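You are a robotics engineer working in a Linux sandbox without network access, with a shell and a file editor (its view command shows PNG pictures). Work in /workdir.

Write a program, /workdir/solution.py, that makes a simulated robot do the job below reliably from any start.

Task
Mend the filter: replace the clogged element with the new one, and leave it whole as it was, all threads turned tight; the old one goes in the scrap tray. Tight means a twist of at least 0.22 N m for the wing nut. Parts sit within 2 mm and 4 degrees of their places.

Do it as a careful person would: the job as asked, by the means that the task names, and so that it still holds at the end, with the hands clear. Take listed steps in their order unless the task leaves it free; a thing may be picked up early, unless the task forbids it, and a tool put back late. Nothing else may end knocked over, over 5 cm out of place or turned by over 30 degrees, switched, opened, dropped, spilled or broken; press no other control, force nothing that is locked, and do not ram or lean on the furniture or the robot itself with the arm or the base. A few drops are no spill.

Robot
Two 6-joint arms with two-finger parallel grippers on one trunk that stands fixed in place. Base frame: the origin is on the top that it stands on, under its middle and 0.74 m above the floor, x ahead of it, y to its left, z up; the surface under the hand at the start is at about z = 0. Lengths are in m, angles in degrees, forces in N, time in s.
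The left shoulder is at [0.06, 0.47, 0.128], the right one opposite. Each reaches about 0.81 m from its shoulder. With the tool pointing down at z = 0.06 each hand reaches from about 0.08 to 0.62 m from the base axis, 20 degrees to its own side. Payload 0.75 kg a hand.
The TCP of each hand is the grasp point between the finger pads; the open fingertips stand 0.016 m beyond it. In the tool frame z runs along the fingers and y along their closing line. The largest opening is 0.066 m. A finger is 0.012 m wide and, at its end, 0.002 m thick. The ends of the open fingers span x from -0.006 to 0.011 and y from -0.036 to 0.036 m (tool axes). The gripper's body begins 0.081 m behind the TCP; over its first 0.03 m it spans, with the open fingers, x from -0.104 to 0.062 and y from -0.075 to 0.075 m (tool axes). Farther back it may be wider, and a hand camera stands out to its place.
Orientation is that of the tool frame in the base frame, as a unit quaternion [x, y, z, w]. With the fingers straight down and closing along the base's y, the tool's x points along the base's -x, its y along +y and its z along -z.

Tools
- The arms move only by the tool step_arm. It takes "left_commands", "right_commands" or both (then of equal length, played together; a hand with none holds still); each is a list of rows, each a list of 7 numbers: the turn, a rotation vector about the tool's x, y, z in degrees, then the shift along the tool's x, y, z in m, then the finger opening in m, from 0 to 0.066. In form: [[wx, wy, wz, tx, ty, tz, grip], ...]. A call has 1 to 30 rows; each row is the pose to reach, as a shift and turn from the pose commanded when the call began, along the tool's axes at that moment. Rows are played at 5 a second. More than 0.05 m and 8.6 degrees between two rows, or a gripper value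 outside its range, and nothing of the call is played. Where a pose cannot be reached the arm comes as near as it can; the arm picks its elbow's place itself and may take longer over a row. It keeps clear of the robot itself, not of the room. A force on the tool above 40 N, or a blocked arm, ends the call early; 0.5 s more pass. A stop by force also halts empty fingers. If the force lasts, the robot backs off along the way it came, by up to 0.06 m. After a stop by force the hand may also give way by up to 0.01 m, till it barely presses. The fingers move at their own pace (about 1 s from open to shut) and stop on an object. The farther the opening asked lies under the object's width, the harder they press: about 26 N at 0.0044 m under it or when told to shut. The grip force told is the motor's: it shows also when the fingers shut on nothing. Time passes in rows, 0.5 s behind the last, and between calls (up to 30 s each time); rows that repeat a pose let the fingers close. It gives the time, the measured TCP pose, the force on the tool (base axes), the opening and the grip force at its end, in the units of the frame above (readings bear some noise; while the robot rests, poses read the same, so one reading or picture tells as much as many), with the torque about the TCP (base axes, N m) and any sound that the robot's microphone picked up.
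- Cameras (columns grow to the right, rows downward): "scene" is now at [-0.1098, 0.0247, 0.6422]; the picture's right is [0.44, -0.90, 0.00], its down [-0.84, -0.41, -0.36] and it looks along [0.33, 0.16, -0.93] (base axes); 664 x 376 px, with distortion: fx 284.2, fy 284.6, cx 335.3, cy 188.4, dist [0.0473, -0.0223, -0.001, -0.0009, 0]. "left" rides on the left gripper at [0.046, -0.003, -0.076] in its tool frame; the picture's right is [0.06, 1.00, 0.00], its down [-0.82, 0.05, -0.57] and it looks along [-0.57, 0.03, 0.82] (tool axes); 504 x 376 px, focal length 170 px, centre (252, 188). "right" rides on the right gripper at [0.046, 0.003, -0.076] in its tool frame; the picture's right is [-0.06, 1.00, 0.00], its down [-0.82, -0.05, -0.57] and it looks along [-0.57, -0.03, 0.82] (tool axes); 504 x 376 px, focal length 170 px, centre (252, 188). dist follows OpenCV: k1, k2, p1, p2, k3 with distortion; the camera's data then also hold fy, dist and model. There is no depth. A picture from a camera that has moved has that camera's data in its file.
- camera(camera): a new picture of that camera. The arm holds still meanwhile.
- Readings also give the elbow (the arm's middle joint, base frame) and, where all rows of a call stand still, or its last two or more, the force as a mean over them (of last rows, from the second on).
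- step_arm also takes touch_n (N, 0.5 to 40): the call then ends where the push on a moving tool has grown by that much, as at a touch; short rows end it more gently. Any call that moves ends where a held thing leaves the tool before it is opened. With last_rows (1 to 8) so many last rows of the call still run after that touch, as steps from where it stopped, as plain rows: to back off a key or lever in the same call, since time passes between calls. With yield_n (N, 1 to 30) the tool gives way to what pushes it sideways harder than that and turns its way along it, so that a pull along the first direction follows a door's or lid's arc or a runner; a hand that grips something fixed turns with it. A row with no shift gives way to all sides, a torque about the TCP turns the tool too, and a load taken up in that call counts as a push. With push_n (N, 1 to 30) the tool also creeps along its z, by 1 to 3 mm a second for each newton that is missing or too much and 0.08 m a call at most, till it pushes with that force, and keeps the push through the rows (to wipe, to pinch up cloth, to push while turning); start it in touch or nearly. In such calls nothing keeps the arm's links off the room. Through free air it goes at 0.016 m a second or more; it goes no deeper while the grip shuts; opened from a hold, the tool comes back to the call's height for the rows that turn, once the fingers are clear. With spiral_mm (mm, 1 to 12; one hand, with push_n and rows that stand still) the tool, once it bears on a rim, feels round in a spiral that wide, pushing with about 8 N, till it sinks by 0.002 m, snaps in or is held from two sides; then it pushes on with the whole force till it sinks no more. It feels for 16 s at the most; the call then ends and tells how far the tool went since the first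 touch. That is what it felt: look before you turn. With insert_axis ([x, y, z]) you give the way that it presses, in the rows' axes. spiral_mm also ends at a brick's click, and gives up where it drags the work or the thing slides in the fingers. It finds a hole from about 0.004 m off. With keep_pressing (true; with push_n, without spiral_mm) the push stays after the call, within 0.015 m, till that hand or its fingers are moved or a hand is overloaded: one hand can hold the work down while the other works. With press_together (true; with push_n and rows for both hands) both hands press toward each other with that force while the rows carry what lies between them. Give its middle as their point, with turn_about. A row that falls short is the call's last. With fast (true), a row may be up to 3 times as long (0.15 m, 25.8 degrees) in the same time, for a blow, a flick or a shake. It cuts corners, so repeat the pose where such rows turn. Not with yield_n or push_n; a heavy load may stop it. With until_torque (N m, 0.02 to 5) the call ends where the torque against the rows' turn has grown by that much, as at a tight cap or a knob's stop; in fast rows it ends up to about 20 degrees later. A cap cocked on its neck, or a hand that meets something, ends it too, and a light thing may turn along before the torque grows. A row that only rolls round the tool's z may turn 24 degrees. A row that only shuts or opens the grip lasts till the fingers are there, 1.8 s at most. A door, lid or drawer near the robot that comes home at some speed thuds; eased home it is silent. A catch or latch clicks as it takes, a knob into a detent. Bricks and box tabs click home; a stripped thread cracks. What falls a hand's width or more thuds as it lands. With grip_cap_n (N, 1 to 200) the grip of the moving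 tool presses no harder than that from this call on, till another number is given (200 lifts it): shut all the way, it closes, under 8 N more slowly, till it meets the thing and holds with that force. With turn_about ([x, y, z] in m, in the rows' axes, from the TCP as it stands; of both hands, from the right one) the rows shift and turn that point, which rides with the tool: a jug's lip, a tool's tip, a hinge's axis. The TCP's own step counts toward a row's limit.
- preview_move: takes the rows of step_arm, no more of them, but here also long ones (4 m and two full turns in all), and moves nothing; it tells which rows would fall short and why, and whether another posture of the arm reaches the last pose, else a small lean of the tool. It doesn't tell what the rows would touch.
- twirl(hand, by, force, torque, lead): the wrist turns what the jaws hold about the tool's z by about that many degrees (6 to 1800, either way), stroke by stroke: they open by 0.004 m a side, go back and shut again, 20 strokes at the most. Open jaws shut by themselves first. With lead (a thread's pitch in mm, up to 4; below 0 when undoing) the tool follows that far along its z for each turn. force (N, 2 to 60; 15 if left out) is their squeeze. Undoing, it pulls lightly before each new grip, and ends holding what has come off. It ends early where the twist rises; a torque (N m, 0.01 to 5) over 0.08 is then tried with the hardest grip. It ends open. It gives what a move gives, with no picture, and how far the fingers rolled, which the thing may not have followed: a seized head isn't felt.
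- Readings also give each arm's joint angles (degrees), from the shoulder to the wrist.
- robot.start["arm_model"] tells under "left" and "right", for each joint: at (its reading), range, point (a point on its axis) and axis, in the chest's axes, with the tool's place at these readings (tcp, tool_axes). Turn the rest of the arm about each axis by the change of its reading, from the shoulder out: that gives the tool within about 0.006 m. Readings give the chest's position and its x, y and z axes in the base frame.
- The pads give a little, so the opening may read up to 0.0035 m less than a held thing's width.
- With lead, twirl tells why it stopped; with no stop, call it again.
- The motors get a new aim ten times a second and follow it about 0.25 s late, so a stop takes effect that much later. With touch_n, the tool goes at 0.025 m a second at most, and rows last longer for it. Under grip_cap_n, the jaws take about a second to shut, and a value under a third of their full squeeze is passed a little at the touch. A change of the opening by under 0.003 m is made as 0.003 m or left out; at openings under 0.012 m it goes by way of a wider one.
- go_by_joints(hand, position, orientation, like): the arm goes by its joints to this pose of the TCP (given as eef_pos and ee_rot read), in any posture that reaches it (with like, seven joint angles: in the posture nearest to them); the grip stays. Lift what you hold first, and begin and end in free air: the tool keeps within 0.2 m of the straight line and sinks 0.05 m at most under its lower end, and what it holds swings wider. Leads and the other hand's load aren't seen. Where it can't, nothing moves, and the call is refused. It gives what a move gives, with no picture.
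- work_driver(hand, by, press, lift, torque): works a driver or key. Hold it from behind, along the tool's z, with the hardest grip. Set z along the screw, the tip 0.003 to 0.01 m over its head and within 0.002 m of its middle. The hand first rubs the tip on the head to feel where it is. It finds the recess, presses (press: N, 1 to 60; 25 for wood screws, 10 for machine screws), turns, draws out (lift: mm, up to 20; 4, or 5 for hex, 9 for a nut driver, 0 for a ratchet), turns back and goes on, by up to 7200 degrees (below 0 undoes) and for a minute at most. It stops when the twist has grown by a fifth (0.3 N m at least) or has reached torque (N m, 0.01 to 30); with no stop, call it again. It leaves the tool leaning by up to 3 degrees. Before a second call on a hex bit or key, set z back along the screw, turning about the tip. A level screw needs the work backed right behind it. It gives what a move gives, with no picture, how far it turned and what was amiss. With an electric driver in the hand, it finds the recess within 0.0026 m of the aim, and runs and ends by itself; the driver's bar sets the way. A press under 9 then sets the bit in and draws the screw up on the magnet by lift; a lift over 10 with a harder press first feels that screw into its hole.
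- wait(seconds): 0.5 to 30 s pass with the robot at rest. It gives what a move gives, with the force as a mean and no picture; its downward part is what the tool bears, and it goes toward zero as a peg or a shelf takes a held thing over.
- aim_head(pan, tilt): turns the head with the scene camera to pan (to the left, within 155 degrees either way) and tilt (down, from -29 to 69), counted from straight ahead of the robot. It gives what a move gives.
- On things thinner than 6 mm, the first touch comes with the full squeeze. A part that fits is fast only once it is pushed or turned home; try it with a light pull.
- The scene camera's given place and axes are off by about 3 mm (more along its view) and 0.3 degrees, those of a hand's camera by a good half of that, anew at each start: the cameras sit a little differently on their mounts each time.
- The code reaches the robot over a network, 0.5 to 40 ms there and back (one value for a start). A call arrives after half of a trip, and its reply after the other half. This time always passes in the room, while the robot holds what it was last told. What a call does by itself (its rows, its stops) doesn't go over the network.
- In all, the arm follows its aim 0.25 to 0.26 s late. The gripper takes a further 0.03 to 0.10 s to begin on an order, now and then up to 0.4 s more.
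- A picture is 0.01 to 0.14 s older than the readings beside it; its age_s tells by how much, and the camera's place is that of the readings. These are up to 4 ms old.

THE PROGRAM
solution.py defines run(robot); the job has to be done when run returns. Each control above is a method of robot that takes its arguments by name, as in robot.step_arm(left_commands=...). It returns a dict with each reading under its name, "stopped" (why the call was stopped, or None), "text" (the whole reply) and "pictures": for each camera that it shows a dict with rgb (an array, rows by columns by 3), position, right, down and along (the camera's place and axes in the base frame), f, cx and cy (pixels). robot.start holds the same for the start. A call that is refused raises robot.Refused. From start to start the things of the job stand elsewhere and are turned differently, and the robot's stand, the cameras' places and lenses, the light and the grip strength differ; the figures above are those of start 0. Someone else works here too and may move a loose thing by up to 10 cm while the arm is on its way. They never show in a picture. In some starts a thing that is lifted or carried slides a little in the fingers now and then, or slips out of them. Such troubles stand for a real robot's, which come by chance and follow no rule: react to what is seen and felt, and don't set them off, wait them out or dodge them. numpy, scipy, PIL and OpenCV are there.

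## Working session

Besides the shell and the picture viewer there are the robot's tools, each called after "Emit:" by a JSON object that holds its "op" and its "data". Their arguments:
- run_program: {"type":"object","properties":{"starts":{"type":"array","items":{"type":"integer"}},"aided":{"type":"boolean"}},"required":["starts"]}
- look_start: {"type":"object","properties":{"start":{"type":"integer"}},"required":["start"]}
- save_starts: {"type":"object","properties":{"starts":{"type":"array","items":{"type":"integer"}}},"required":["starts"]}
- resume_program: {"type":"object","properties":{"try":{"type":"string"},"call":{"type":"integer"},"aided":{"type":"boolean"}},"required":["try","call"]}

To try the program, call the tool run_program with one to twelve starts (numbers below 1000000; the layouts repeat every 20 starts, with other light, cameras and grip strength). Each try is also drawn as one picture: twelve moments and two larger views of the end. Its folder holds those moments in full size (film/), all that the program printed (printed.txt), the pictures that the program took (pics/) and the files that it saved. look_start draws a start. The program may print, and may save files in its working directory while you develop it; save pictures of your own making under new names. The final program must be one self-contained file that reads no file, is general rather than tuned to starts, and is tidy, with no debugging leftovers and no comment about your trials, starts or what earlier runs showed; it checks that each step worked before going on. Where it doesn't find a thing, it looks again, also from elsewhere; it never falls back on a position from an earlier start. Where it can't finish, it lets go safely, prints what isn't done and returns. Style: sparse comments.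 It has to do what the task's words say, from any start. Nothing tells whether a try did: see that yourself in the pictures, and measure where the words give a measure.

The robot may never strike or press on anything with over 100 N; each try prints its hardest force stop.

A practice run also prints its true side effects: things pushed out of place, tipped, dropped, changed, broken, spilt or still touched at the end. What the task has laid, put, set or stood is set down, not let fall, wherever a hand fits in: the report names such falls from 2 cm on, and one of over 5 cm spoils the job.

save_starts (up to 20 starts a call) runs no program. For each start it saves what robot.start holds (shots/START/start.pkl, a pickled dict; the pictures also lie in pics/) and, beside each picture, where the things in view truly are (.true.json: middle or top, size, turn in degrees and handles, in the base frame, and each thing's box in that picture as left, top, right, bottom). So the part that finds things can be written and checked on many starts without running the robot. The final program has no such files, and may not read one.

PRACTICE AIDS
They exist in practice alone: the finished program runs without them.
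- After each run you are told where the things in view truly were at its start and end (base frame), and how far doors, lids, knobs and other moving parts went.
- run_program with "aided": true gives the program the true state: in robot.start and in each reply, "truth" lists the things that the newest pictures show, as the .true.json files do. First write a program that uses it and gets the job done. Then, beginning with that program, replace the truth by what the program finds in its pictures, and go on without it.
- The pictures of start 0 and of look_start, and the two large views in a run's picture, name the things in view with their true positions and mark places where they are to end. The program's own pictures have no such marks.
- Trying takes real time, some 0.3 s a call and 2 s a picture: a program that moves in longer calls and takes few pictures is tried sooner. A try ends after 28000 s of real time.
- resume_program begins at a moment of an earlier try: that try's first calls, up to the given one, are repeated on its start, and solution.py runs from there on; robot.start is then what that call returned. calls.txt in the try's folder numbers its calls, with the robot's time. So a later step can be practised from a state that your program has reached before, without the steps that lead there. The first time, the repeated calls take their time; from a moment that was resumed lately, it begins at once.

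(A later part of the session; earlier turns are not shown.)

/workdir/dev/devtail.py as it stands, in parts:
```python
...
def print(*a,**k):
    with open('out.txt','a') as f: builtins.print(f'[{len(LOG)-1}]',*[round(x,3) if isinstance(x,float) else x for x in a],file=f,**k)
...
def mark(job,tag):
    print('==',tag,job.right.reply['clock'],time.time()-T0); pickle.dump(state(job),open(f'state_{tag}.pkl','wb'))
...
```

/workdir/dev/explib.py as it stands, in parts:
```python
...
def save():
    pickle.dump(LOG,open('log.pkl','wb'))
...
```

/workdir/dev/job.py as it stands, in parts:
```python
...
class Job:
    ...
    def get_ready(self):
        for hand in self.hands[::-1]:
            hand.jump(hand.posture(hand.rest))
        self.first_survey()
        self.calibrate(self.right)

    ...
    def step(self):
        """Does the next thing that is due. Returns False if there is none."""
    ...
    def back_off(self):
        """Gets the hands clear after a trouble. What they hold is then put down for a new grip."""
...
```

Emit:
{"op": "run_program", "data": {"starts": [501,504,507,509,510,512,515,516,518,500,503,511], "aided": false}}

```text
start 501: the program ran to its end; ended at 1618 s after 1031 calls; force stops 0; side effects: none; picture: runs/034_start501/film.png
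truly, at the start (base frame, m): new element middle [0.196, -0.11, 0.028], turned 138.0 degrees; filter cover middle [0.36, -0.12, 0.067], turned -90.0 degrees; wing nut middle [0.36, -0.12, 0.116], turned -90.0 degrees; scrap tray top [0.363, 0.004, 0.004], turned 82.0 degrees; scrap tray middle [0.363, 0.004, 0.015], turned 82.0 degrees; filter leaflet middle [0.588, -0.115, 0.133], turned -100.0 degrees; gauging probe middle [0.27, 0.37, 0.066], turned -90.0 degrees
truly, at the end (base frame, m): new element middle [0.196, -0.11, 0.028], turned 138.0 degrees; filter cover middle [0.36, -0.12, 0.067], turned -90.0 degrees; wing nut middle [0.36, -0.12, 0.116], turned 32.0 degrees; scrap tray top [0.363, 0.004, 0.004], turned 82.0 degrees; gauging probe middle [0.27, 0.37, 0.066], turned -90.0 degrees; probe slide middle [0.409, 0.432, 0.079], slid to 0.0 (shut 0.0, open 0.042); swing arm middle [0.423, 0.447, 0.08], turned to 80.0 degrees (shut 0.0, open 80.0); copper test workpiece middle [0.36, 0.73, 0.008], turned -90.0 degrees; probe leaflet middle [0.619, 0.54, 0.133], turned -90.0 degrees
truly, parts that move: probe slide slides from 0 (shut) to 42 (open) mm: 0 at the start, 0 to 0 on the way, 0 at the end; swing arm turns from 0 (shut) to 80 (open) degrees: 80 at the start, 80 to 80 on the way, 80 at the end
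Trouble: the fingers missed the wing nut.
Trouble: the wing nut doesn't come off.
Trouble: the wing nut doesn't come off.
Trouble: the wing nut doesn't come off.
Trouble: the wing nut doesn't come off.
Trouble: the wing nut doesn't come off.
Trouble: the wing nut doesn't come off.
Not done: the new element isn't fitted; the collar isn't fitted; the cover isn't fitted; the wing nut isn't fitted; the wing nut isn't tight; the clogged element isn't in the scrap tray.

start 504: the program ran to its end; ended at 471 s after 274 calls; force stops 0; side effects: none; picture: runs/034_start504/film.png
truly, at the start (base frame, m): new element middle [0.249, 0.005, 0.028], turned 33.0 degrees; filter cover middle [0.31, -0.17, 0.067], turned -90.0 degrees; wing nut middle [0.31, -0.17, 0.116], turned -90.0 degrees; scrap tray top [0.359, -0.039, 0.004], turned -8.0 degrees; swing arm middle [0.373, 0.397, 0.08], turned to 80.0 degrees (shut 0.0, open 80.0); probe slide middle [0.359, 0.382, 0.079], slid to 0.0 (shut 0.0, open 0.042); probe leaflet middle [0.569, 0.49, 0.133], turned -90.0 degrees; gauging probe middle [0.22, 0.32, 0.066], turned -90.0 degrees; scrap tray middle [0.359, -0.039, 0.015], turned -8.0 degrees; copper test workpiece middle [0.31, 0.68, 0.008], turned -90.0 degrees; filter leaflet middle [0.56, -0.039, 0.133], turned -95.0 degrees
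truly, at the end (base frame, m): filter cover middle [0.311, -0.17, 0.067], turned -89.0 degrees; wing nut middle [0.31, -0.17, 0.116], turned -64.0 degrees; clogged element middle [0.36, -0.037, 0.032], turned -29.0 degrees; scrap tray top [0.359, -0.039, 0.004], turned -8.0 degrees; swing arm middle [0.373, 0.397, 0.08], turned to 80.0 degrees (shut 0.0, open 80.0); probe slide middle [0.359, 0.382, 0.079], slid to 0.0 (shut 0.0, open 0.042); gauging probe middle [0.22, 0.32, 0.066], turned -90.0 degrees; probe leaflet middle [0.569, 0.49, 0.133], turned -90.0 degrees; copper test workpiece middle [0.31, 0.68, 0.008], turned -90.0 degrees
truly, parts that move: swing arm turns from 0 (shut) to 80 (open) degrees: 80 at the start, 80 to 80 on the way, 80 at the end; probe slide slides from 0 (shut) to 42 (open) mm: 0 at the start, 0 to 0 on the way, 0 at the end
The filter is mended and the clogged element is in the scrap tray.

start 507: the program ran to its end; ended at 550 s after 327 calls; force stops 0; side effects: none; picture: runs/034_start507/film.png
truly, at the start (base frame, m): new element middle [0.273, 0.015, 0.028], turned -136.0 degrees; filter cover middle [0.31, -0.17, 0.067], turned -90.0 degrees; wing nut middle [0.31, -0.17, 0.116], turned -90.0 degrees; scrap tray top [0.296, 0.136, 0.004], turned -107.0 degrees; filter leaflet middle [0.506, -0.226, 0.133], turned -80.0 degrees; scrap tray middle [0.296, 0.136, 0.015], turned -107.0 degrees; gauging probe middle [0.22, 0.32, 0.066], turned -90.0 degrees; probe slide middle [0.359, 0.382, 0.079], slid to 0.0 (shut 0.0, open 0.042); swing arm middle [0.373, 0.397, 0.08], turned to 80.0 degrees (shut 0.0, open 80.0)
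truly, at the end (base frame, m): new element middle [0.31, -0.17, 0.062], turned -143.0 degrees; filter cover middle [0.31, -0.17, 0.067], turned -89.0 degrees; wing nut middle [0.31, -0.17, 0.116], turned -81.0 degrees; clogged element middle [0.294, 0.139, 0.032], turned -57.0 degrees; scrap tray top [0.296, 0.136, 0.004], turned -107.0 degrees; swing arm middle [0.373, 0.397, 0.08], turned to 80.0 degrees (shut 0.0, open 80.0); probe slide middle [0.359, 0.382, 0.079], slid to 0.0 (shut 0.0, open 0.042); gauging probe middle [0.22, 0.32, 0.066], turned -90.0 degrees; probe leaflet middle [0.569, 0.49, 0.133], turned -90.0 degrees; copper test workpiece middle [0.31, 0.68, 0.008], turned -90.0 degrees; filter leaflet middle [0.506, -0.226, 0.133], turned -80.0 degrees; scrap tray middle [0.296, 0.136, 0.015], turned -107.0 degrees
truly, parts that move: probe slide slides from 0 (shut) to 42 (open) mm: 0 at the start, 0 to 0 on the way, 0 at the end; swing arm turns from 0 (shut) to 80 (open) degrees: 80 at the start, 80 to 80 on the way, 80 at the end
Trouble: the new element isn't where it was.
The filter is mended and the clogged element is in the scrap tray.

start 509: the program ran to its end; ended at 519 s after 305 calls; force stops 0; side effects: none; picture: runs/034_start509/film.png
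truly, at the start (base frame, m): new element middle [0.223, 0.072, 0.028], turned 132.0 degrees; filter cover middle [0.36, -0.12, 0.067], turned -90.0 degrees; wing nut middle [0.36, -0.12, 0.116], turned -90.0 degrees; scrap tray top [0.383, 0.057, 0.004], turned -173.0 degrees; scrap tray middle [0.383, 0.057, 0.015], turned -173.0 degrees; filter leaflet middle [0.599, -0.151, 0.133], turned -94.0 degrees; gauging probe middle [0.27, 0.37, 0.066], turned -90.0 degrees; probe slide middle [0.409, 0.432, 0.079], slid to 0.0 (shut 0.0, open 0.042)
truly, at the end (base frame, m): new element middle [0.36, -0.12, 0.062], turned 133.0 degrees; filter cover middle [0.36, -0.12, 0.067], turned -86.0 degrees; wing nut middle [0.36, -0.12, 0.116], turned -67.0 degrees; clogged element middle [0.386, 0.059, 0.032], turned -89.0 degrees; scrap tray top [0.383, 0.057, 0.004], turned -173.0 degrees; gauging probe middle [0.27, 0.37, 0.066], turned -90.0 degrees; probe slide middle [0.409, 0.432, 0.079], slid to 0.0 (shut 0.0, open 0.042); swing arm middle [0.423, 0.447, 0.08], turned to 80.0 degrees (shut 0.0, open 80.0); copper test workpiece middle [0.36, 0.73, 0.008], turned -90.0 degrees; probe leaflet middle [0.619, 0.54, 0.133], turned -90.0 degrees
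truly, parts that move: probe slide slides from 0 (shut) to 42 (open) mm: 0 at the start, 0 to 0 on the way, 0 at the end; swing arm turns from 0 (shut) to 80 (open) degrees: 80 at the start, 80 to 80 on the way, 80 at the end
Trouble: the cover slipped out of the fingers.
The filter is mended and the clogged element is in the scrap tray.

start 510: the program ran to its end; ended at 483 s after 288 calls; force stops 0; side effects: none; picture: runs/034_start510/film.png
truly, at the start (base frame, m): new element middle [0.122, -0.027, 0.028], turned -24.0 degrees; filter cover middle [0.31, -0.07, 0.067], turned -90.0 degrees; wing nut middle [0.31, -0.07, 0.116], turned -90.0 degrees; scrap tray top [0.207, 0.196, 0.004], turned -58.0 degrees; scrap tray middle [0.207, 0.196, 0.015], turned -58.0 degrees; filter leaflet middle [0.534, 0.001, 0.133], turned -96.0 degrees; gauging probe middle [0.22, 0.42, 0.066], turned -90.0 degrees; probe slide middle [0.359, 0.482, 0.079], slid to 0.0 (shut 0.0, open 0.042); swing arm middle [0.373, 0.497, 0.08], turned to 80.0 degrees (shut 0.0, open 80.0)
truly, at the end (base frame, m): filter cover middle [0.31, -0.07, 0.067], turned -91.0 degrees; wing nut middle [0.31, -0.07, 0.116], turned -67.0 degrees; clogged element middle [0.209, 0.196, 0.032], turned -30.0 degrees; scrap tray top [0.207, 0.196, 0.004], turned -58.0 degrees; gauging probe middle [0.22, 0.42, 0.066], turned -90.0 degrees; probe slide middle [0.359, 0.482, 0.079], slid to 0.0 (shut 0.0, open 0.042); swing arm middle [0.373, 0.497, 0.08], turned to 80.0 degrees (shut 0.0, open 80.0); probe leaflet middle [0.569, 0.59, 0.133], turned -90.0 degrees; scrap tray middle [0.207, 0.196, 0.015], turned -58.0 degrees; copper test workpiece middle [0.31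, 0.78, 0.008], turned -90.0 degrees
truly, parts that move: probe slide slides from 0 (shut) to 42 (open) mm: 0 at the start, 0 to 0 on the way, 0 at the end; swing arm turns from 0 (shut) to 80 (open) degrees: 80 at the start, 80 to 80 on the way, 80 at the end
The filter is mended and the clogged element is in the scrap tray.

start 512: the program ran to its end; ended at 506 s after 293 calls; force stops 0; side effects: none; picture: runs/034_start512/film.png
truly, at the start (base frame, m): new element middle [0.14, -0.243, 0.028], turned 174.0 degrees; filter cover middle [0.26, -0.22, 0.067], turned -90.0 degrees; wing nut middle [0.26, -0.22, 0.116], turned -90.0 degrees; scrap tray top [0.39, 0.008, 0.004], turned -82.0 degrees; probe leaflet middle [0.519, 0.44, 0.133], turned -90.0 degrees; swing arm middle [0.323, 0.347, 0.08], turned to 80.0 degrees (shut 0.0, open 80.0); probe slide middle [0.309, 0.332, 0.079], slid to 0.0 (shut 0.0, open 0.042); filter leaflet middle [0.441, -0.345, 0.133], turned -92.0 degrees; copper test workpiece middle [0.26, 0.63, 0.008], turned -90.0 degrees; gauging probe middle [0.17, 0.27, 0.066], turned -90.0 degrees
truly, at the end (base frame, m): filter cover middle [0.259, -0.22, 0.067], turned -88.0 degrees; wing nut middle [0.26, -0.22, 0.116], turned -69.0 degrees; clogged element middle [0.395, 0.018, 0.032], turned -80.0 degrees; scrap tray top [0.39, 0.008, 0.004], turned -82.0 degrees; swing arm middle [0.323, 0.347, 0.08], turned to 80.0 degrees (shut 0.0, open 80.0); probe slide middle [0.309, 0.332, 0.079], slid to 0.0 (shut 0.0, open 0.042); filter leaflet middle [0.441, -0.345, 0.133], turned -92.0 degrees; gauging probe middle [0.17, 0.27, 0.066], turned -90.0 degrees; probe leaflet middle [0.519, 0.44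, 0.133], turned -90.0 degrees; copper test workpiece middle [0.26, 0.63, 0.008], turned -90.0 degrees
truly, parts that move: swing arm turns from 0 (shut) to 80 (open) degrees: 80 at the start, 80 to 80 on the way, 80 at the end; probe slide slides from 0 (shut) to 42 (open) mm: 0 at the start, 0 to 0 on the way, 0 at the end
Trouble: the collar slipped out of the fingers.
The filter is mended and the clogged element is in the scrap tray.

start 515: the program ran to its end; ended at 486 s after 297 calls; force stops 0; side effects: none; picture: runs/034_start515/film.png
truly, at the start (base frame, m): new element middle [0.337, -0.008, 0.028], turned 123.0 degrees; filter cover middle [0.36, -0.12, 0.067], turned -90.0 degrees; wing nut middle [0.36, -0.12, 0.116], turned -90.0 degrees; scrap tray top [0.252, 0.154, 0.004], turned -86.0 degrees; scrap tray middle [0.252, 0.154, 0.015], turned -86.0 degrees; gauging probe middle [0.27, 0.37, 0.066], turned -90.0 degrees; probe slide middle [0.409, 0.432, 0.079], slid to 0.0 (shut 0.0, open 0.042); swing arm middle [0.423, 0.447, 0.08], turned to 80.0 degrees (shut 0.0, open 80.0); filter leaflet middle [0.608, -0.124, 0.133], turned -86.0 degrees
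truly, at the end (base frame, m): new element middle [0.359, -0.12, 0.062], turned 123.0 degrees; filter cover middle [0.36, -0.12, 0.067], turned -89.0 degrees; wing nut middle [0.36, -0.12, 0.116], turned -67.0 degrees; clogged element middle [0.253, 0.159, 0.032], turned -60.0 degrees; scrap tray top [0.252, 0.154, 0.004], turned -86.0 degrees; gauging probe middle [0.27, 0.37, 0.066], turned -90.0 degrees; probe slide middle [0.409, 0.432, 0.079], slid to 0.0 (shut 0.0, open 0.042); swing arm middle [0.423, 0.447, 0.08], turned to 80.0 degrees (shut 0.0, open 80.0); copper test workpiece middle [0.36, 0.73, 0.008], turned -90.0 degrees; probe leaflet middle [0.619, 0.54, 0.133], turned -90.0 degrees; scrap tray middle [0.252, 0.154, 0.015], turned -86.0 degrees
truly, parts that move: probe slide slides from 0 (shut) to 42 (open) mm: 0 at the start, 0 to 0 on the way, 0 at the end; swing arm turns from 0 (shut) to 80 (open) degrees: 80 at the start, 80 to 80 on the way, 80 at the end
The filter is mended and the clogged element is in the scrap tray.

start 516: the program ran to its end; ended at 499 s after 296 calls; force stops 0; side effects: none; picture: runs/034_start516/film.png
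truly, at the start (base frame, m): new element middle [0.169, -0.055, 0.028], turned -115.0 degrees; filter cover middle [0.31, -0.12, 0.067], turned -90.0 degrees; wing nut middle [0.31, -0.12, 0.116], turned -90.0 degrees; scrap tray top [0.299, 0.187, 0.004], turned -75.0 degrees; filter leaflet middle [0.539, -0.113, 0.133], turned -85.0 degrees; scrap tray middle [0.299, 0.187, 0.015], turned -75.0 degrees; gauging probe middle [0.22, 0.37, 0.066], turned -90.0 degrees; probe slide middle [0.359, 0.432, 0.079], slid to 0.0 (shut 0.0, open 0.042)
truly, at the end (base frame, m): new element middle [0.31, -0.12, 0.062], turned -118.0 degrees; filter cover middle [0.31, -0.119, 0.067], turned -89.0 degrees; wing nut middle [0.31, -0.12, 0.116], turned -67.0 degrees; clogged element middle [0.302, 0.189, 0.032], turned -45.0 degrees; scrap tray top [0.299, 0.187, 0.004], turned -75.0 degrees; probe slide middle [0.359, 0.432, 0.079], slid to 0.0 (shut 0.0, open 0.042); swing arm middle [0.373, 0.447, 0.08], turned to 80.0 degrees (shut 0.0, open 80.0); gauging probe middle [0.22, 0.37, 0.066], turned -90.0 degrees; probe leaflet middle [0.569, 0.54, 0.133], turned -90.0 degrees; copper test workpiece middle [0.31, 0.73, 0.008], turned -90.0 degrees; scrap tray middle [0.299, 0.187, 0.015], turned -75.0 degrees
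truly, parts that move: probe slide slides from 0 (shut) to 42 (open) mm: 0 at the start, 0 to 0 on the way, 0 at the end; swing arm turns from 0 (shut) to 80 (open) degrees: 80 at the start, 80 to 80 on the way, 80 at the end
The filter is mended and the clogged element is in the scrap tray.

start 518: the program ran to its end; ended at 511 s after 293 calls; force stops 0; side effects: none; picture: runs/034_start518/film.png
truly, at the start (base frame, m): new element middle [0.369, -0.005, 0.028], turned 35.0 degrees; filter cover middle [0.36, -0.12, 0.067], turned -90.0 degrees; wing nut middle [0.36, -0.12, 0.116], turned -90.0 degrees; scrap tray top [0.248, 0.133, 0.004], turned -62.0 degrees; scrap tray middle [0.248, 0.133, 0.015], turned -62.0 degrees; filter leaflet middle [0.59, -0.21, 0.133], turned -88.0 degrees; gauging probe middle [0.27, 0.37, 0.066], turned -90.0 degrees; probe slide middle [0.409, 0.432, 0.079], slid to 0.0 (shut 0.0, open 0.042); swing arm middle [0.423, 0.447, 0.08], turned to 80.0 degrees (shut 0.0, open 80.0)
truly, at the end (base frame, m): new element middle [0.36, -0.12, 0.062], turned 20.0 degrees; filter cover middle [0.36, -0.12, 0.067], turned -91.0 degrees; wing nut middle [0.36, -0.12, 0.116], turned -65.0 degrees; clogged element middle [0.246, 0.133, 0.032], turned -46.0 degrees; scrap tray top [0.248, 0.133, 0.004], turned -62.0 degrees; gauging probe middle [0.27, 0.37, 0.066], turned -90.0 degrees; probe slide middle [0.409, 0.432, 0.079], slid to 0.0 (shut 0.0, open 0.042); swing arm middle [0.423, 0.447, 0.08], turned to 80.0 degrees (shut 0.0, open 80.0); copper test workpiece middle [0.36, 0.73, 0.008], turned -90.0 degrees; probe leaflet middle [0.619, 0.54, 0.133], turned -90.0 degrees; scrap tray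 middle [0.248, 0.133, 0.015], turned -62.0 degrees
truly, parts that move: probe slide slides from 0 (shut) to 42 (open) mm: 0 at the start, 0 to 0 on the way, 0 at the end; swing arm turns from 0 (shut) to 80 (open) degrees: 80 at the start, 80 to 80 on the way, 80 at the end
The filter is mended and the clogged element is in the scrap tray.

start 500: the program ran to its end; ended at 520 s after 312 calls; force stops 0; side effects: none; picture: runs/034_start500/film.png
truly, at the start (base frame, m): new element middle [0.288, 0.066, 0.028], turned -68.0 degrees; filter cover middle [0.31, -0.07, 0.067], turned -90.0 degrees; wing nut middle [0.31, -0.07, 0.116], turned -90.0 degrees; scrap tray top [0.217, 0.201, 0.004], turned -66.0 degrees; scrap tray middle [0.217, 0.201, 0.015], turned -66.0 degrees; filter leaflet middle [0.512, -0.035, 0.133], turned -96.0 degrees; gauging probe middle [0.22, 0.42, 0.066], turned -90.0 degrees; probe slide middle [0.359, 0.482, 0.079], slid to 0.0 (shut 0.0, open 0.042); swing arm middle [0.373, 0.497, 0.08], turned to 80.0 degrees (shut 0.0, open 80.0)
truly, at the end (base frame, m): new element middle [0.309, -0.07, 0.062], turned -98.0 degrees; filter cover middle [0.31, -0.069, 0.067], turned -80.0 degrees; wing nut middle [0.31, -0.07, 0.116], turned -68.0 degrees; clogged element middle [0.211, 0.202, 0.032], turned -30.0 degrees; scrap tray top [0.217, 0.201, 0.004], turned -66.0 degrees; gauging probe middle [0.22, 0.42, 0.066], turned -90.0 degrees; probe slide middle [0.359, 0.482, 0.079], slid to 0.0 (shut 0.0, open 0.042); swing arm middle [0.373, 0.497, 0.08], turned to 80.0 degrees (shut 0.0, open 80.0); probe leaflet middle [0.569, 0.59, 0.133], turned -90.0 degrees; scrap tray middle [0.217,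 0.201, 0.015], turned -66.0 degrees; copper test workpiece middle [0.31, 0.78, 0.008], turned -90.0 degrees
truly, parts that move: probe slide slides from 0 (shut) to 42 (open) mm: 0 at the start, 0 to 0 on the way, 0 at the end; swing arm turns from 0 (shut) to 80 (open) degrees: 80 at the start, 80 to 80 on the way, 80 at the end
The filter is mended and the clogged element is in the scrap tray.

start 503: the program ran to its end; ended at 521 s after 314 calls; force stops 0; side effects: none; picture: runs/034_start503/film.png
truly, at the start (base frame, m): new element middle [0.404, 0.043, 0.028], turned 153.0 degrees; filter cover middle [0.36, -0.12, 0.067], turned -90.0 degrees; wing nut middle [0.36, -0.12, 0.116], turned -90.0 degrees; scrap tray top [0.218, 0.115, 0.004], turned -50.0 degrees; scrap tray middle [0.218, 0.115, 0.015], turned -50.0 degrees; gauging probe middle [0.27, 0.37, 0.066], turned -90.0 degrees; filter leaflet middle [0.586, -0.069, 0.133], turned -90.0 degrees; probe slide middle [0.409, 0.432, 0.079], slid to 0.0 (shut 0.0, open 0.042); swing arm middle [0.423, 0.447, 0.08], turned to 80.0 degrees (shut 0.0, open 80.0)
truly, at the end (base frame, m): new element middle [0.36, -0.12, 0.062], turned 138.0 degrees; filter cover middle [0.36, -0.12, 0.067], turned -90.0 degrees; wing nut middle [0.36, -0.12, 0.116], turned -67.0 degrees; clogged element middle [0.217, 0.115, 0.032], turned -30.0 degrees; scrap tray top [0.218, 0.115, 0.004], turned -50.0 degrees; gauging probe middle [0.27, 0.37, 0.066], turned -90.0 degrees; probe slide middle [0.409, 0.432, 0.079], slid to 0.0 (shut 0.0, open 0.042); swing arm middle [0.423, 0.447, 0.08], turned to 80.0 degrees (shut 0.0, open 80.0); copper test workpiece middle [0.36,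 0.73, 0.008], turned -90.0 degrees; probe leaflet middle [0.619, 0.54, 0.133], turned -90.0 degrees
truly, parts that move: probe slide slides from 0 (shut) to 42 (open) mm: 0 at the start, 0 to 0 on the way, 0 at the end; swing arm turns from 0 (shut) to 80 (open) degrees: 80 at the start, 80 to 80 on the way, 80 at the end
The filter is mended and the clogged element is in the scrap tray.

start 511: the program ran to its end; ended at 501 s after 301 calls; force stops 0; side effects: none; picture: runs/034_start511/film.png
truly, at the start (base frame, m): new element middle [0.358, 0.023, 0.028], turned 34.0 degrees; filter cover middle [0.36, -0.12, 0.067], turned -90.0 degrees; wing nut middle [0.36, -0.12, 0.116], turned -90.0 degrees; scrap tray top [0.163, 0.007, 0.004], turned -69.0 degrees; scrap tray middle [0.163, 0.007, 0.015], turned -69.0 degrees; gauging probe middle [0.27, 0.37, 0.066], turned -90.0 degrees; filter leaflet middle [0.6, -0.082, 0.133], turned -85.0 degrees; probe slide middle [0.409, 0.432, 0.079], slid to 0.0 (shut 0.0, open 0.042)
truly, at the end (base frame, m): new element middle [0.36, -0.12, 0.062], turned 49.0 degrees; filter cover middle [0.361, -0.12, 0.067], turned -90.0 degrees; wing nut middle [0.36, -0.12, 0.116], turned 113.0 degrees; clogged element middle [0.162, 0.01, 0.032], turned -92.0 degrees; gauging probe middle [0.27, 0.37, 0.066], turned -90.0 degrees; probe slide middle [0.409, 0.432, 0.079], slid to 0.0 (shut 0.0, open 0.042); swing arm middle [0.423, 0.447, 0.08], turned to 80.0 degrees (shut 0.0, open 80.0); copper test workpiece middle [0.36, 0.73, 0.008], turned -90.0 degrees; probe leaflet middle [0.619, 0.54, 0.133], turned -90.0 degrees
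truly, parts that move: probe slide slides from 0 (shut) to 42 (open) mm: 0 at the start, 0 to 0 on the way, 0 at the end; swing arm turns from 0 (shut) to 80 (open) degrees: 80 at the start, 80 to 80 on the way, 80 at the end
The filter is mended and the clogged element is in the scrap tray.
```

View /workdir/runs/034_start501/film.png

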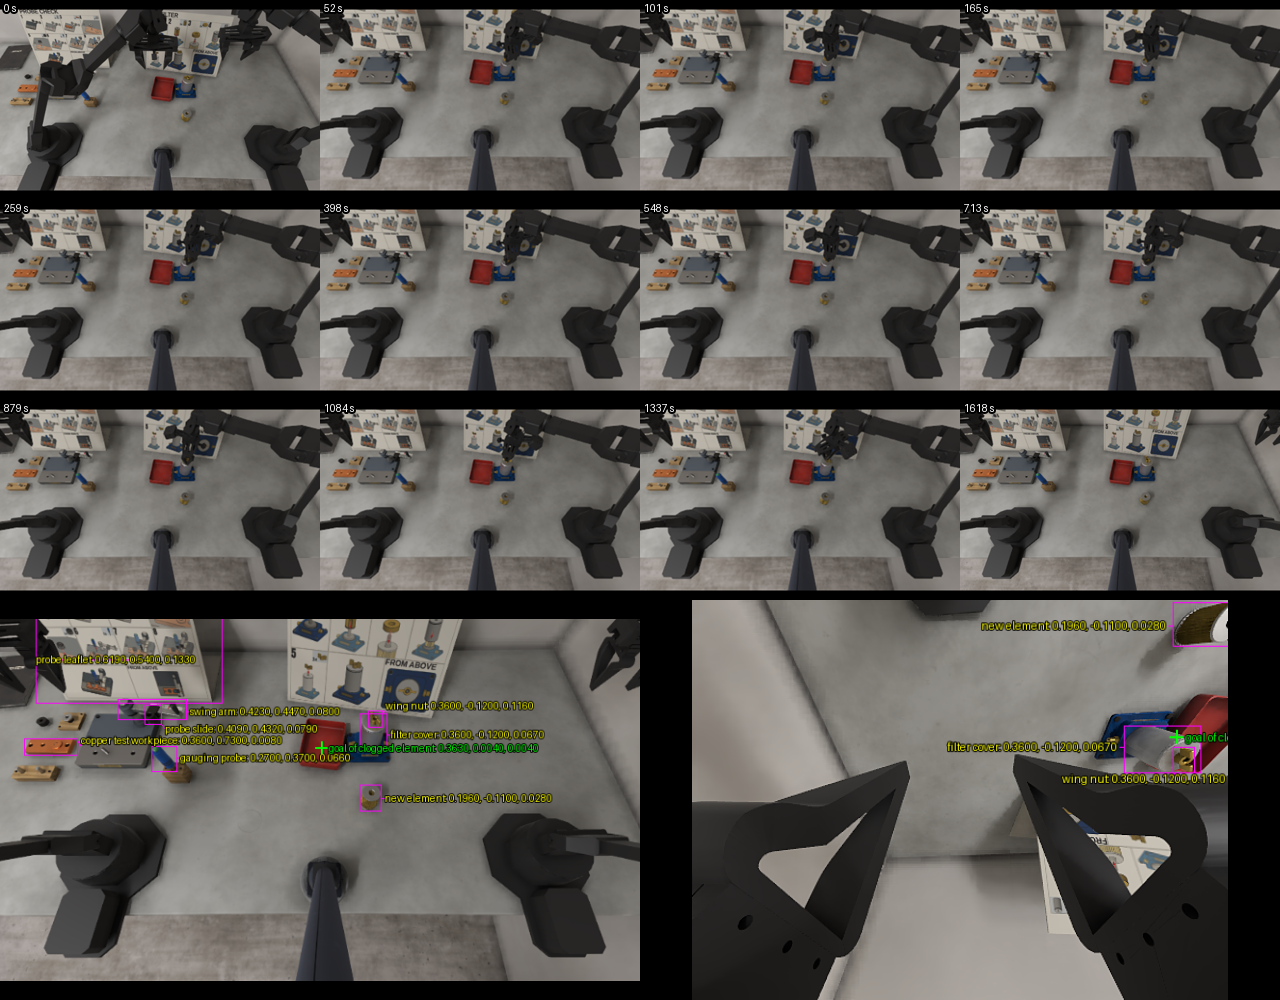

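```bash
cd /workdir; ls runs/034_start501 runs/034_start501/pics | head -60; sed -n 1,70p runs/034_start501/calls.txt | cut -c1-230
```

```text
runs/034_start501:
calls.txt
film
film.png
pics
printed.txt
solution.py

runs/034_start501/pics:
000_left.json
000_left.png
000_right.json
000_right.png
000_scene.json
000_scene.png
004_scene.json
004_scene.png
007_right.json
007_right.png
008_right.json
008_right.png
010_right.json
010_right.png
013_right.json
013_right.png
015_right.json
015_right.png
018_right.json
018_right.png
021_right.json
021_right.png
029_right.json
029_right.png
044_right.json
044_right.png
068_right.json
068_right.png
090_right.json
090_right.png
1018_right.json
1018_right.png
1037_right.json
1037_right.png
1056_right.json
1056_right.png
1076_right.json
1076_right.png
112_right.json
112_right.png
115_right.json
115_right.png
122_right.json
122_right.png
137_right.json
137_right.png
158_right.json
158_right.png
179_right.json
179_right.png
199_right.json
1 2.3 s go_by_joints
2 3.8 s go_by_joints
3 4.8 s aim_head
4 4.8 s camera
5 14.7 s step_arm
6 14.7 s camera
7 14.7 s camera
8 18.1 s step_arm
9 18.1 s camera
10 20.8 s step_arm
11 20.8 s camera
12 25.0 s step_arm
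13 25.0 s camera
14 27.1 s step_arm
15 27.1 s camera
16 29.8 s step_arm
17 31.7 s step_arm
18 31.7 s camera
19 33.2 s step_arm
20 35.7 s step_arm
21 36.4 s step_arm
22 37.7 s step_arm
23 40.2 s step_arm
24 40.2 s camera
25 41.7 s step_arm
26 44.2 s step_arm
27 44.9 s step_arm
28 46.2 s step_arm
29 48.8 s step_arm
30 50.3 s step_arm
31 51.6 s step_arm
32 54.1 s step_arm
33 54.8 s step_arm
34 55.9 s step_arm
35 58.4 s step_arm
36 58.4 s camera
37 59.7 s step_arm
38 61.0 s step_arm
39 63.6 s step_arm
40 64.4 s step_arm
41 65.5 s step_arm
42 68.0 s step_arm
43 69.1 s step_arm
44 70.4 s step_arm
45 73.0 s step_arm
46 73.7 s step_arm
47 75.0 s step_arm
48 77.5 s step_arm
49 79.0 s step_arm
50 80.3 s step_arm
51 82.8 s step_arm
52 83.5 s step_arm
53 84.9 s step_arm
54 87.4 s step_arm
55 87.4 s camera
56 88.9 s step_arm
57 91.5 s step_arm
58 92.2 s step_arm
59 93.3 s step_arm
60 95.8 s step_arm
61 96.9 s step_arm
62 98.2 s step_arm
63 100.7 s step_arm
64 101.5 s step_arm
65 102.8 s step_arm
66 105.3 s step_arm
67 106.8 s step_arm
68 108.1 s step_arm
69 110.6 s step_arm
70 111.3 s step_arm
```

```bash
cd /workdir; ls runs/034_start501/pics/*_right.png | sed 's/.*\///' | sort -n | tr '\n' ' '; cat dev/show.py; python3 - <<'EOF'
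from PIL import Image, ImageDraw
import glob, os
fs = sorted(glob.glob('runs/034_start501/pics/*_right.png'), key=lambda f:int(os.path.basename(f).split('_')[0]))[5:25]
W,H=300,300
im=Image.new('RGB',(5*W,4*H))
for i,f in enumerate(fs):
    a=Image.open(f).convert('RGB').crop((192,130,312,250)).resize((W,H),Image.LANCZOS)
    ImageDraw.Draw(a).text((4,4),os.path.basename(f),fill=(255,255,0))
    im.paste(a,((i%5)*W,(i//5)*H))
im.save('v.png')
EOF
```

```text
000_right.png 007_right.png 008_right.png 010_right.png 013_right.png 015_right.png 018_right.png 021_right.png 029_right.png 044_right.png 068_right.png 090_right.png 112_right.png 115_right.png 122_right.png 137_right.png 158_right.png 179_right.png 199_right.png 219_right.png 241_right.png 261_right.png 284_right.png 288_right.png 296_right.png 310_right.png 330_right.png 349_right.png 368_right.png 387_right.png 406_right.png 426_right.png 449_right.png 454_right.png 462_right.png 476_right.png 496_right.png 517_right.png 536_right.png 555_right.png 576_right.png 596_right.png 619_right.png 622_right.png 629_right.png 642_right.png 661_right.png 680_right.png 699_right.png 718_right.png 736_right.png 754_right.png 778_right.png 781_right.png 789_right.png 801_right.png 818_right.png 838_right.png 856_right.png 875_right.png 893_right.png 913_right.png 937_right.png 940_right.png 947_right.png 959_right.png 979_right.png 998_right.png 1018_right.png 1037_right.png 1056_right.png 1076_right.png from vis import *
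run=sys.argv[1]; L=pickle.load(open(f'/workdir/runs/{run}/log.pkl','rb')); ims=[]; lab=[]
box=tuple(map(int,sys.argv[2].split(','))) if sys.argv[2]!='-' else None
for i in map(int,sys.argv[3:]):
    for cam,d in L[i][1]['pictures'].items():
        rgb=gam(rawrgb(d)); ims.append(zoom(rgb,box,400/(box[2]-box[0])) if box else rgb); lab.append(f'{i} {cam}')
mont(ims,cols=3 if box else 2,labels=lab)
```

View /workdir/v.png

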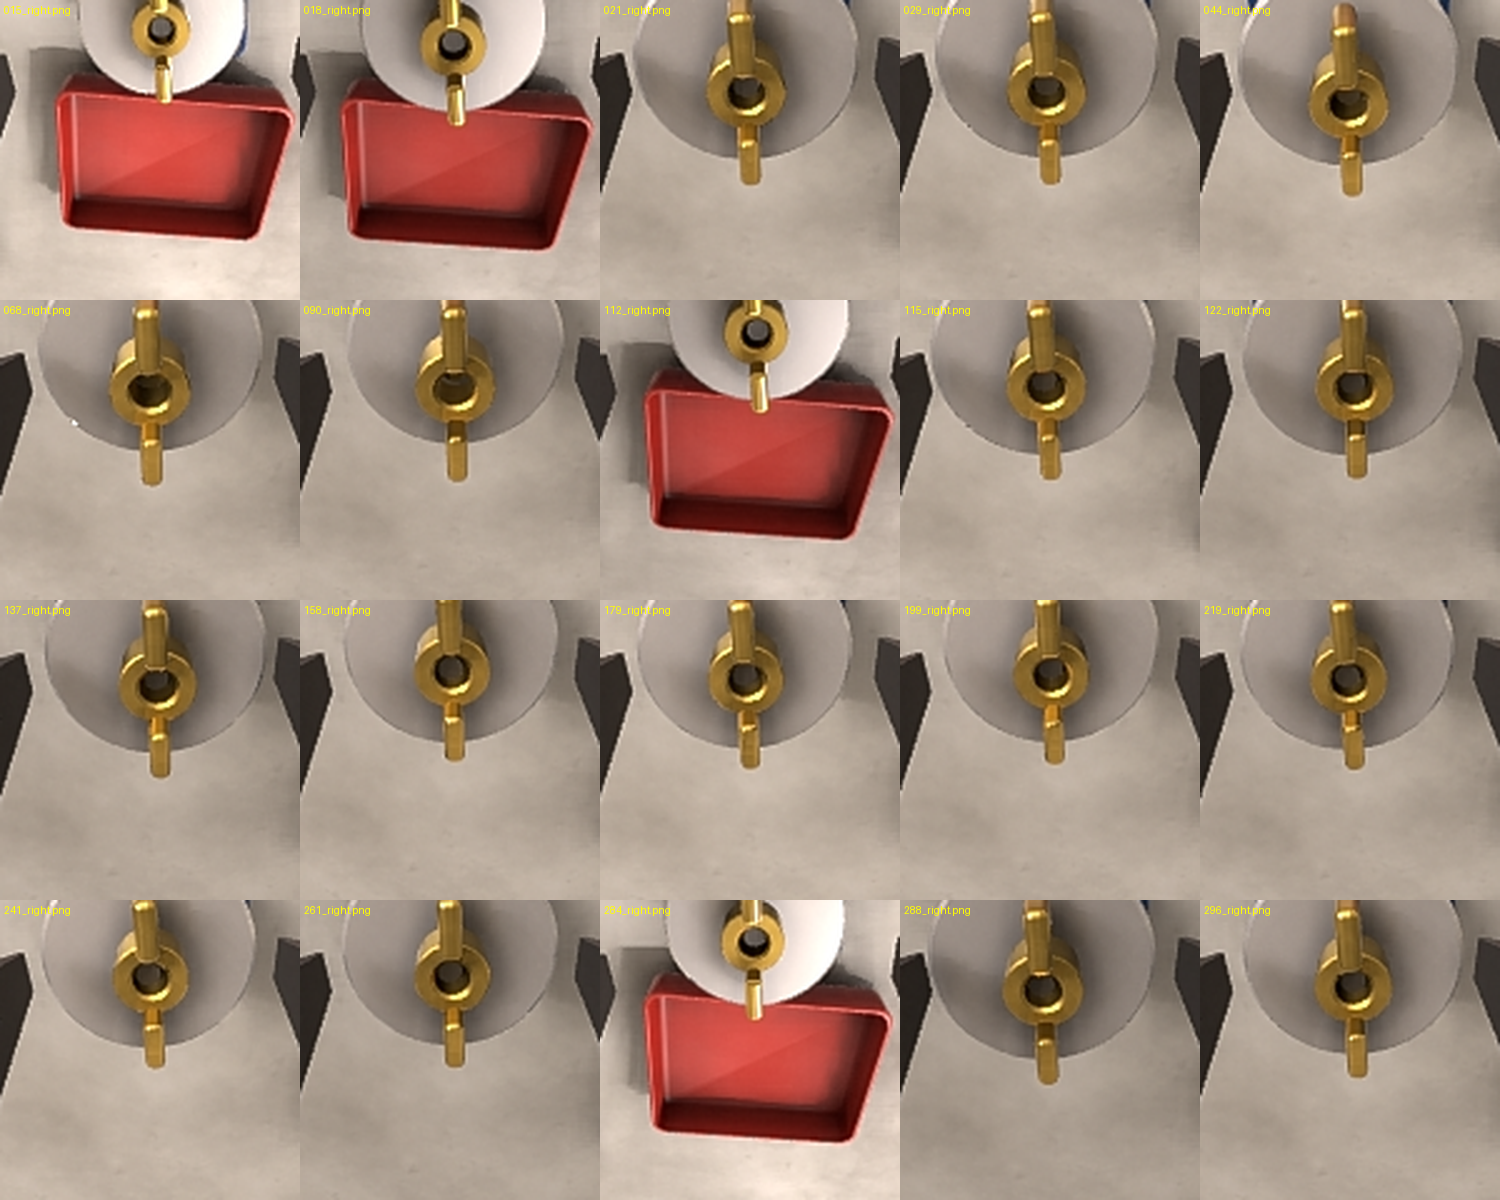

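```bash
cd /workdir; cat dev/devtail.py; echo ------; cat dev/e11.py; echo -----; grep -n "DEV" dev/job.py dev/arm.py | cut -c1-220; sed -n 70,100p runs/034_start501/calls.txt
```

```text
import builtins, pickle, time, traceback
np.set_printoptions(precision=2, suppress=True, linewidth=200)
K=np.array([1000,1000,1000,1,1,1])
LOG=[]
def print(*a,**k):
    with open('out.txt','a') as f: builtins.print(f'[{len(LOG)-1}]',*[round(x,3) if isinstance(x,float) else x for x in a],file=f,**k)
class Spy:
    def __init__(s,r): s._r=r; s.start=r.start; s.Refused=r.Refused; LOG.append(('start',r.start))
    def __getattr__(s,n):
        def f(**k):
            o=getattr(s._r,n)(**k); o['args']=k; LOG.append((n,o))
            if o.get('stopped') : print('   stop:',o['stopped'].replace('stopped in ','').replace('(right hand)','')[:70 if 'as much as was asked' in o['stopped'] else 300])
            for key in o:
                if 'sound' in key or 'heard' in key or 'microphone' in key: print('   sound:',key,o[key])
            return o
        return f
def truth(name):
    for n,o in LOG[::-1]:
        for t in o.get('truth',[]):
            if t['name']==name and 'centre' in t: return t
def state(job):
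    parts=['nut','cover','collar','old','new','tray','filter']
    return dict(things={n:(getattr(job,n).pose,getattr(getattr(job,n),'held',None),getattr(job,n).level,getattr(job,n).fallen) for n in parts},
      stack=[n for p in job.stack for n in parts if getattr(job,n) is p],loose=[n for p in job.loose for n in parts if getattr(job,n) is p],
      rest={k:v for k,v in job.__dict__.items() if k not in parts+['robot','left','right','stack','loose','hands','order']},
      hands={h.side:({k:v for k,v in h.__dict__.items() if k not in('robot','load','reply')},[n for n in parts if getattr(job,n) is h.load]) for h in (job.left,job.right)})
def mark(job,tag):
    print('==',tag,job.right.reply['clock'],time.time()-T0); pickle.dump(state(job),open(f'state_{tag}.pkl','wb'))
def restore(robot,path):
    s=pickle.load(open(path,'rb'))
    real=robot.start; robot.start=pickle.load(open('/workdir/shots/0/start.pkl','rb')); job=Job(robot); robot.start=real
    for n,(p,h,*r) in s['things'].items(): t=getattr(job,n); t.pose=p; t.held=h; t.level,t.fallen=r or (0.,False)
    job.stack=[getattr(job,n) for n in s['stack']]; job.loose=[getattr(job,n) for n in s['loose'] if n!='tray']; job.__dict__.update(s['rest'])
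    for side,(d,load) in s['hands'].items():
        h=getattr(job,side); h.__dict__.update(d); h.load=getattr(job,load[0]) if load else None; h.read(robot.start)
    return job
def run(robot):
    global T0; T0=time.time()
    try: main(Spy(robot))
    except Exception: print(traceback.format_exc())
    finally: pickle.dump(LOG,open('log.pkl','wb'))

------
def main(robot):
    work(robot,Job(robot))
-----
dev/job.py:69:            print("found", thing.name, thing.pose[:3, 3] * 1000, fit.score)  # DEV
dev/job.py:116:            print("survey", thing.name, fit and (fit.score, gap(thing.pose, fit.pose)[:3] * 1000))  # DEV
dev/job.py:152:            print("  search", part.name, [fit and (fit.score, fit.share, fit.level, untwist(fit.pose) * K) for fit in found])  # DEV
dev/job.py:190:                print("  sight", round(fit.share, 2), fit.share and fit.x * K)  # DEV
dev/job.py:196:            print("calib", x * np.r_[np.ones(6), 1000, 1000, 1], norm(misses(x)))  # DEV
dev/job.py:218:        print("  load", part.name, round(firm.share, 2), firm.share and firm.x * K, round(slid.share, 2), slid.share and slid.x * K)  # DEV
dev/job.py:229:        print("  on rod", part.name, round(score, 2), round(fit.share, 2), untwist(inv(rod) @ fit.pose) * K)  # DEV
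dev/job.py:392:        print("  closed", part.name, hand.opening, width, (inv(hand.pose) @ part.pose)[:3, 3] * 1000)  # DEV
dev/job.py:449:            before = part.spot  # DEV
dev/job.py:451:            print("  seen", part.name, round(fit.score, 2), round(fit.share, 2), (part.spot - before) * 1000, untwist(fit.pose) * K)  # DEV
dev/job.py:476:            print("  draw", part.name, hand.opening, shift * 1000, untwist(start) * K)  # DEV
dev/job.py:509:            print("  lowered", gap(tool, hand.pose)[:3] * 1000, hand.reply[hand.side + "_ft_force"])  # DEV
dev/job.py:531:        print("park", part.name, spot, yaw, tilt, part.lean(part.held))  # DEV
dev/job.py:550:            print("  tray", fit and (fit.score, fit.share, gap(tray.pose, fit.pose) * K))  # DEV
dev/job.py:574:        print("  aimed", (self.foot(hand) - axis) * 1000, turn_of((hand.pose @ part.held)[:3, :3]))  # DEV
dev/job.py:581:                    print("  spiral", (self.foot(hand) - axis) * 1000, hand.reply["text"][-300:])  # DEV
dev/job.py:633:            print("stroke", round(angle), (hand.pose[2, 3] - height) * 1000, self.foot(hand)[2] * 1000, hand.reply["right_ft_force"], hand.torque, hand.reply["clock"])  # DEV
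dev/job.py:661:            print("stroke", round(angle), late, self.foot(hand)[2] * 1000, hand.reply["right_ft_force"], hand.torque, hand.reply["clock"])  # DEV
dev/job.py:669:                print("  proof", hand.angles[5], hand.torque, np.median(drags))  # DEV
dev/job.py:773:    work(robot, job)  # DEV
dev/job.py:774:def work(robot, job):  # DEV
dev/job.py:784:            mark(job, f"{_:02d}")  # DEV
dev/job.py:788:            mark(job, f"{_:02d}t")  # DEV
dev/arm.py:279:        print("mount", fit.share, untwist(inv(self.given_mount) @ inv(fit.pose)) * K)  # DEV
70 111.3 s step_arm
71 112.6 s step_arm
72 115.2 s step_arm
73 115.2 s camera
74 116.7 s step_arm
75 119.2 s step_arm
76 119.9 s step_arm
77 121.2 s step_arm
78 123.8 s step_arm
79 125.3 s step_arm
80 126.6 s step_arm
81 129.2 s step_arm
82 129.9 s step_arm
83 131.2 s step_arm
84 133.7 s step_arm
85 135.2 s step_arm
86 136.4 s step_arm
87 138.4 s step_arm
88 139.1 s step_arm
89 145.6 s step_arm
90 146.7 s step_arm
91 146.8 s camera
92 149.4 s step_arm
93 151.3 s step_arm
94 151.3 s camera
95 152.8 s step_arm
96 155.3 s step_arm
97 156.0 s step_arm
98 157.3 s step_arm
99 159.8 s step_arm
100 159.8 s camera
```

```bash
cd /workdir; cat > dev/e17.py <<'EOF'
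def main(robot):
    job=Job(robot)
    job.get_ready(); mark(job,'00')
    for k in range(2):
        try:
            if k: job.back_off()
            job.step(); mark(job,f'{k+1:02d}')
            if job.nut not in job.stack: break
        except Trouble as t:
            print('Trouble',t); mark(job,f'{k+1:02d}t')
EOF
./mk e17; sed -n 600,640p dev/job.py
```

```text
        """Grips the hub where the wrist has most room to turn that way. Returns how far it can turn."""
        hand, nut = self.right, self.nut
        hand.grip = NUT_OPENING
        for looked in range(1 + look):
            if looked:
                self.check_top()
            roll = hand.angles[5] + wrapped(yaw_of(hand.pose) - heading(nut.pose[:, 0]), 180)
            roll = way * (wrapped(way * roll + ROLL_LIMIT - 90, 180) - ROLL_LIMIT + 90) - hand.angles[5]
            if abs(roll) > 5:
                hand.roll(roll)
            tool = moved(nut.gripped(nut.pose, yaw_of(hand.pose)), 2 * MM * UP)
            if looked == look or gap(hand.pose, tool)[2] < -0.01:
                if abs(gap(hand.pose, tool)[2]) > 2 * MM:
                    hand.glide(tool, step=0.01)
                hand.settle(tool, [0, 0, 0.012], 1.8 * MM)
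        self.close_on(hand, nut)
        return min(180, ROLL_LIMIT - way * hand.angles[5])

    def release_nut(self):
        self.let_go(self.right, NUT_OPENING)
        self.nut.pose = upright(self.nut.pose[:3, 3], heading(self.nut.pose[:, 0]))

    def unscrew(self):
        hand, nut = self.right, self.nut
        self.go_over_rod()
        self.tight = False
        if nut.pose[2, 3] < nut.seat + 2 * MM:
            self.filter.pose[:2, 3] = nut.pose[:2, 3]
        for stroke in range(24):
            angle = self.grip_nut(-1, stroke % 3 == 0 or stroke == 1)
            height, risen = hand.pose[2, 3], nut.pose[2, 3] + angle / 360 * THREAD_LEAD
            late = risen > THREAD_START - 2.5 * MM
            hand.roll(-angle, rise=(5.5 if late else 1.5) * MM)
            print("stroke", round(angle), (hand.pose[2, 3] - height) * 1000, self.foot(hand)[2] * 1000, hand.reply["right_ft_force"], hand.torque, hand.reply["clock"])  # DEV
            if late and hand.pose[2, 3] > height + 3 * MM:
                hand.glide(moved(hand.pose, 0.012 * UP), step=0.004, free=False, touch_n=8)
                if hand.pose[2, 3] > height + 0.01:
                    self.stack.remove(nut)
                    self.unseated = False
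                    return self.rise(hand)
            self.release_nut()
```

Emit:
{"op": "run_program", "data": {"starts": [501], "aided": true}}

```text
start 501: the program ran to its end; ended at 136 s after 85 calls; force stops 0; side effects: filter nut is still touched; picture: runs/035_start501/film.png
truly, at the start (base frame, m): new element middle [0.196, -0.11, 0.028], turned 138.0 degrees; filter cover middle [0.36, -0.12, 0.067], turned -90.0 degrees; wing nut middle [0.36, -0.12, 0.116], turned -90.0 degrees; scrap tray top [0.363, 0.004, 0.004], turned 82.0 degrees; scrap tray middle [0.363, 0.004, 0.015], turned 82.0 degrees; filter leaflet middle [0.588, -0.115, 0.133], turned -100.0 degrees; gauging probe middle [0.27, 0.37, 0.066], turned -90.0 degrees
truly, at the end (base frame, m): new element middle [0.196, -0.11, 0.028], turned 138.0 degrees; filter cover middle [0.36, -0.12, 0.067], turned -90.0 degrees; wing nut middle [0.358, -0.122, 0.202], turned 82.0 degrees; scrap tray top [0.363, 0.004, 0.004], turned 82.0 degrees; gauging probe middle [0.27, 0.37, 0.066], turned -90.0 degrees; scrap tray middle [0.363, 0.004, 0.015], turned 82.0 degrees; probe slide middle [0.409, 0.432, 0.079], slid to 0.0 (shut 0.0, open 0.042); filter leaflet middle [0.588, -0.115, 0.133], turned -100.0 degrees; swing arm middle [0.423, 0.447, 0.08], turned to 80.0 degrees (shut 0.0, open 80.0); copper test workpiece middle [0.36, 0.73, 0.008], turned -90.0 degrees; probe leaflet middle [0.619, 0.54, 0.133], turned -90.0 degrees
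truly, parts that move: probe slide slides from 0 (shut) to 42 (open) mm: 0 at the start, 0 to 0 on the way, 0 at the end; swing arm turns from 0 (shut) to 80 (open) degrees: 80 at the start, 80 to 80 on the way, 80 at the end
```

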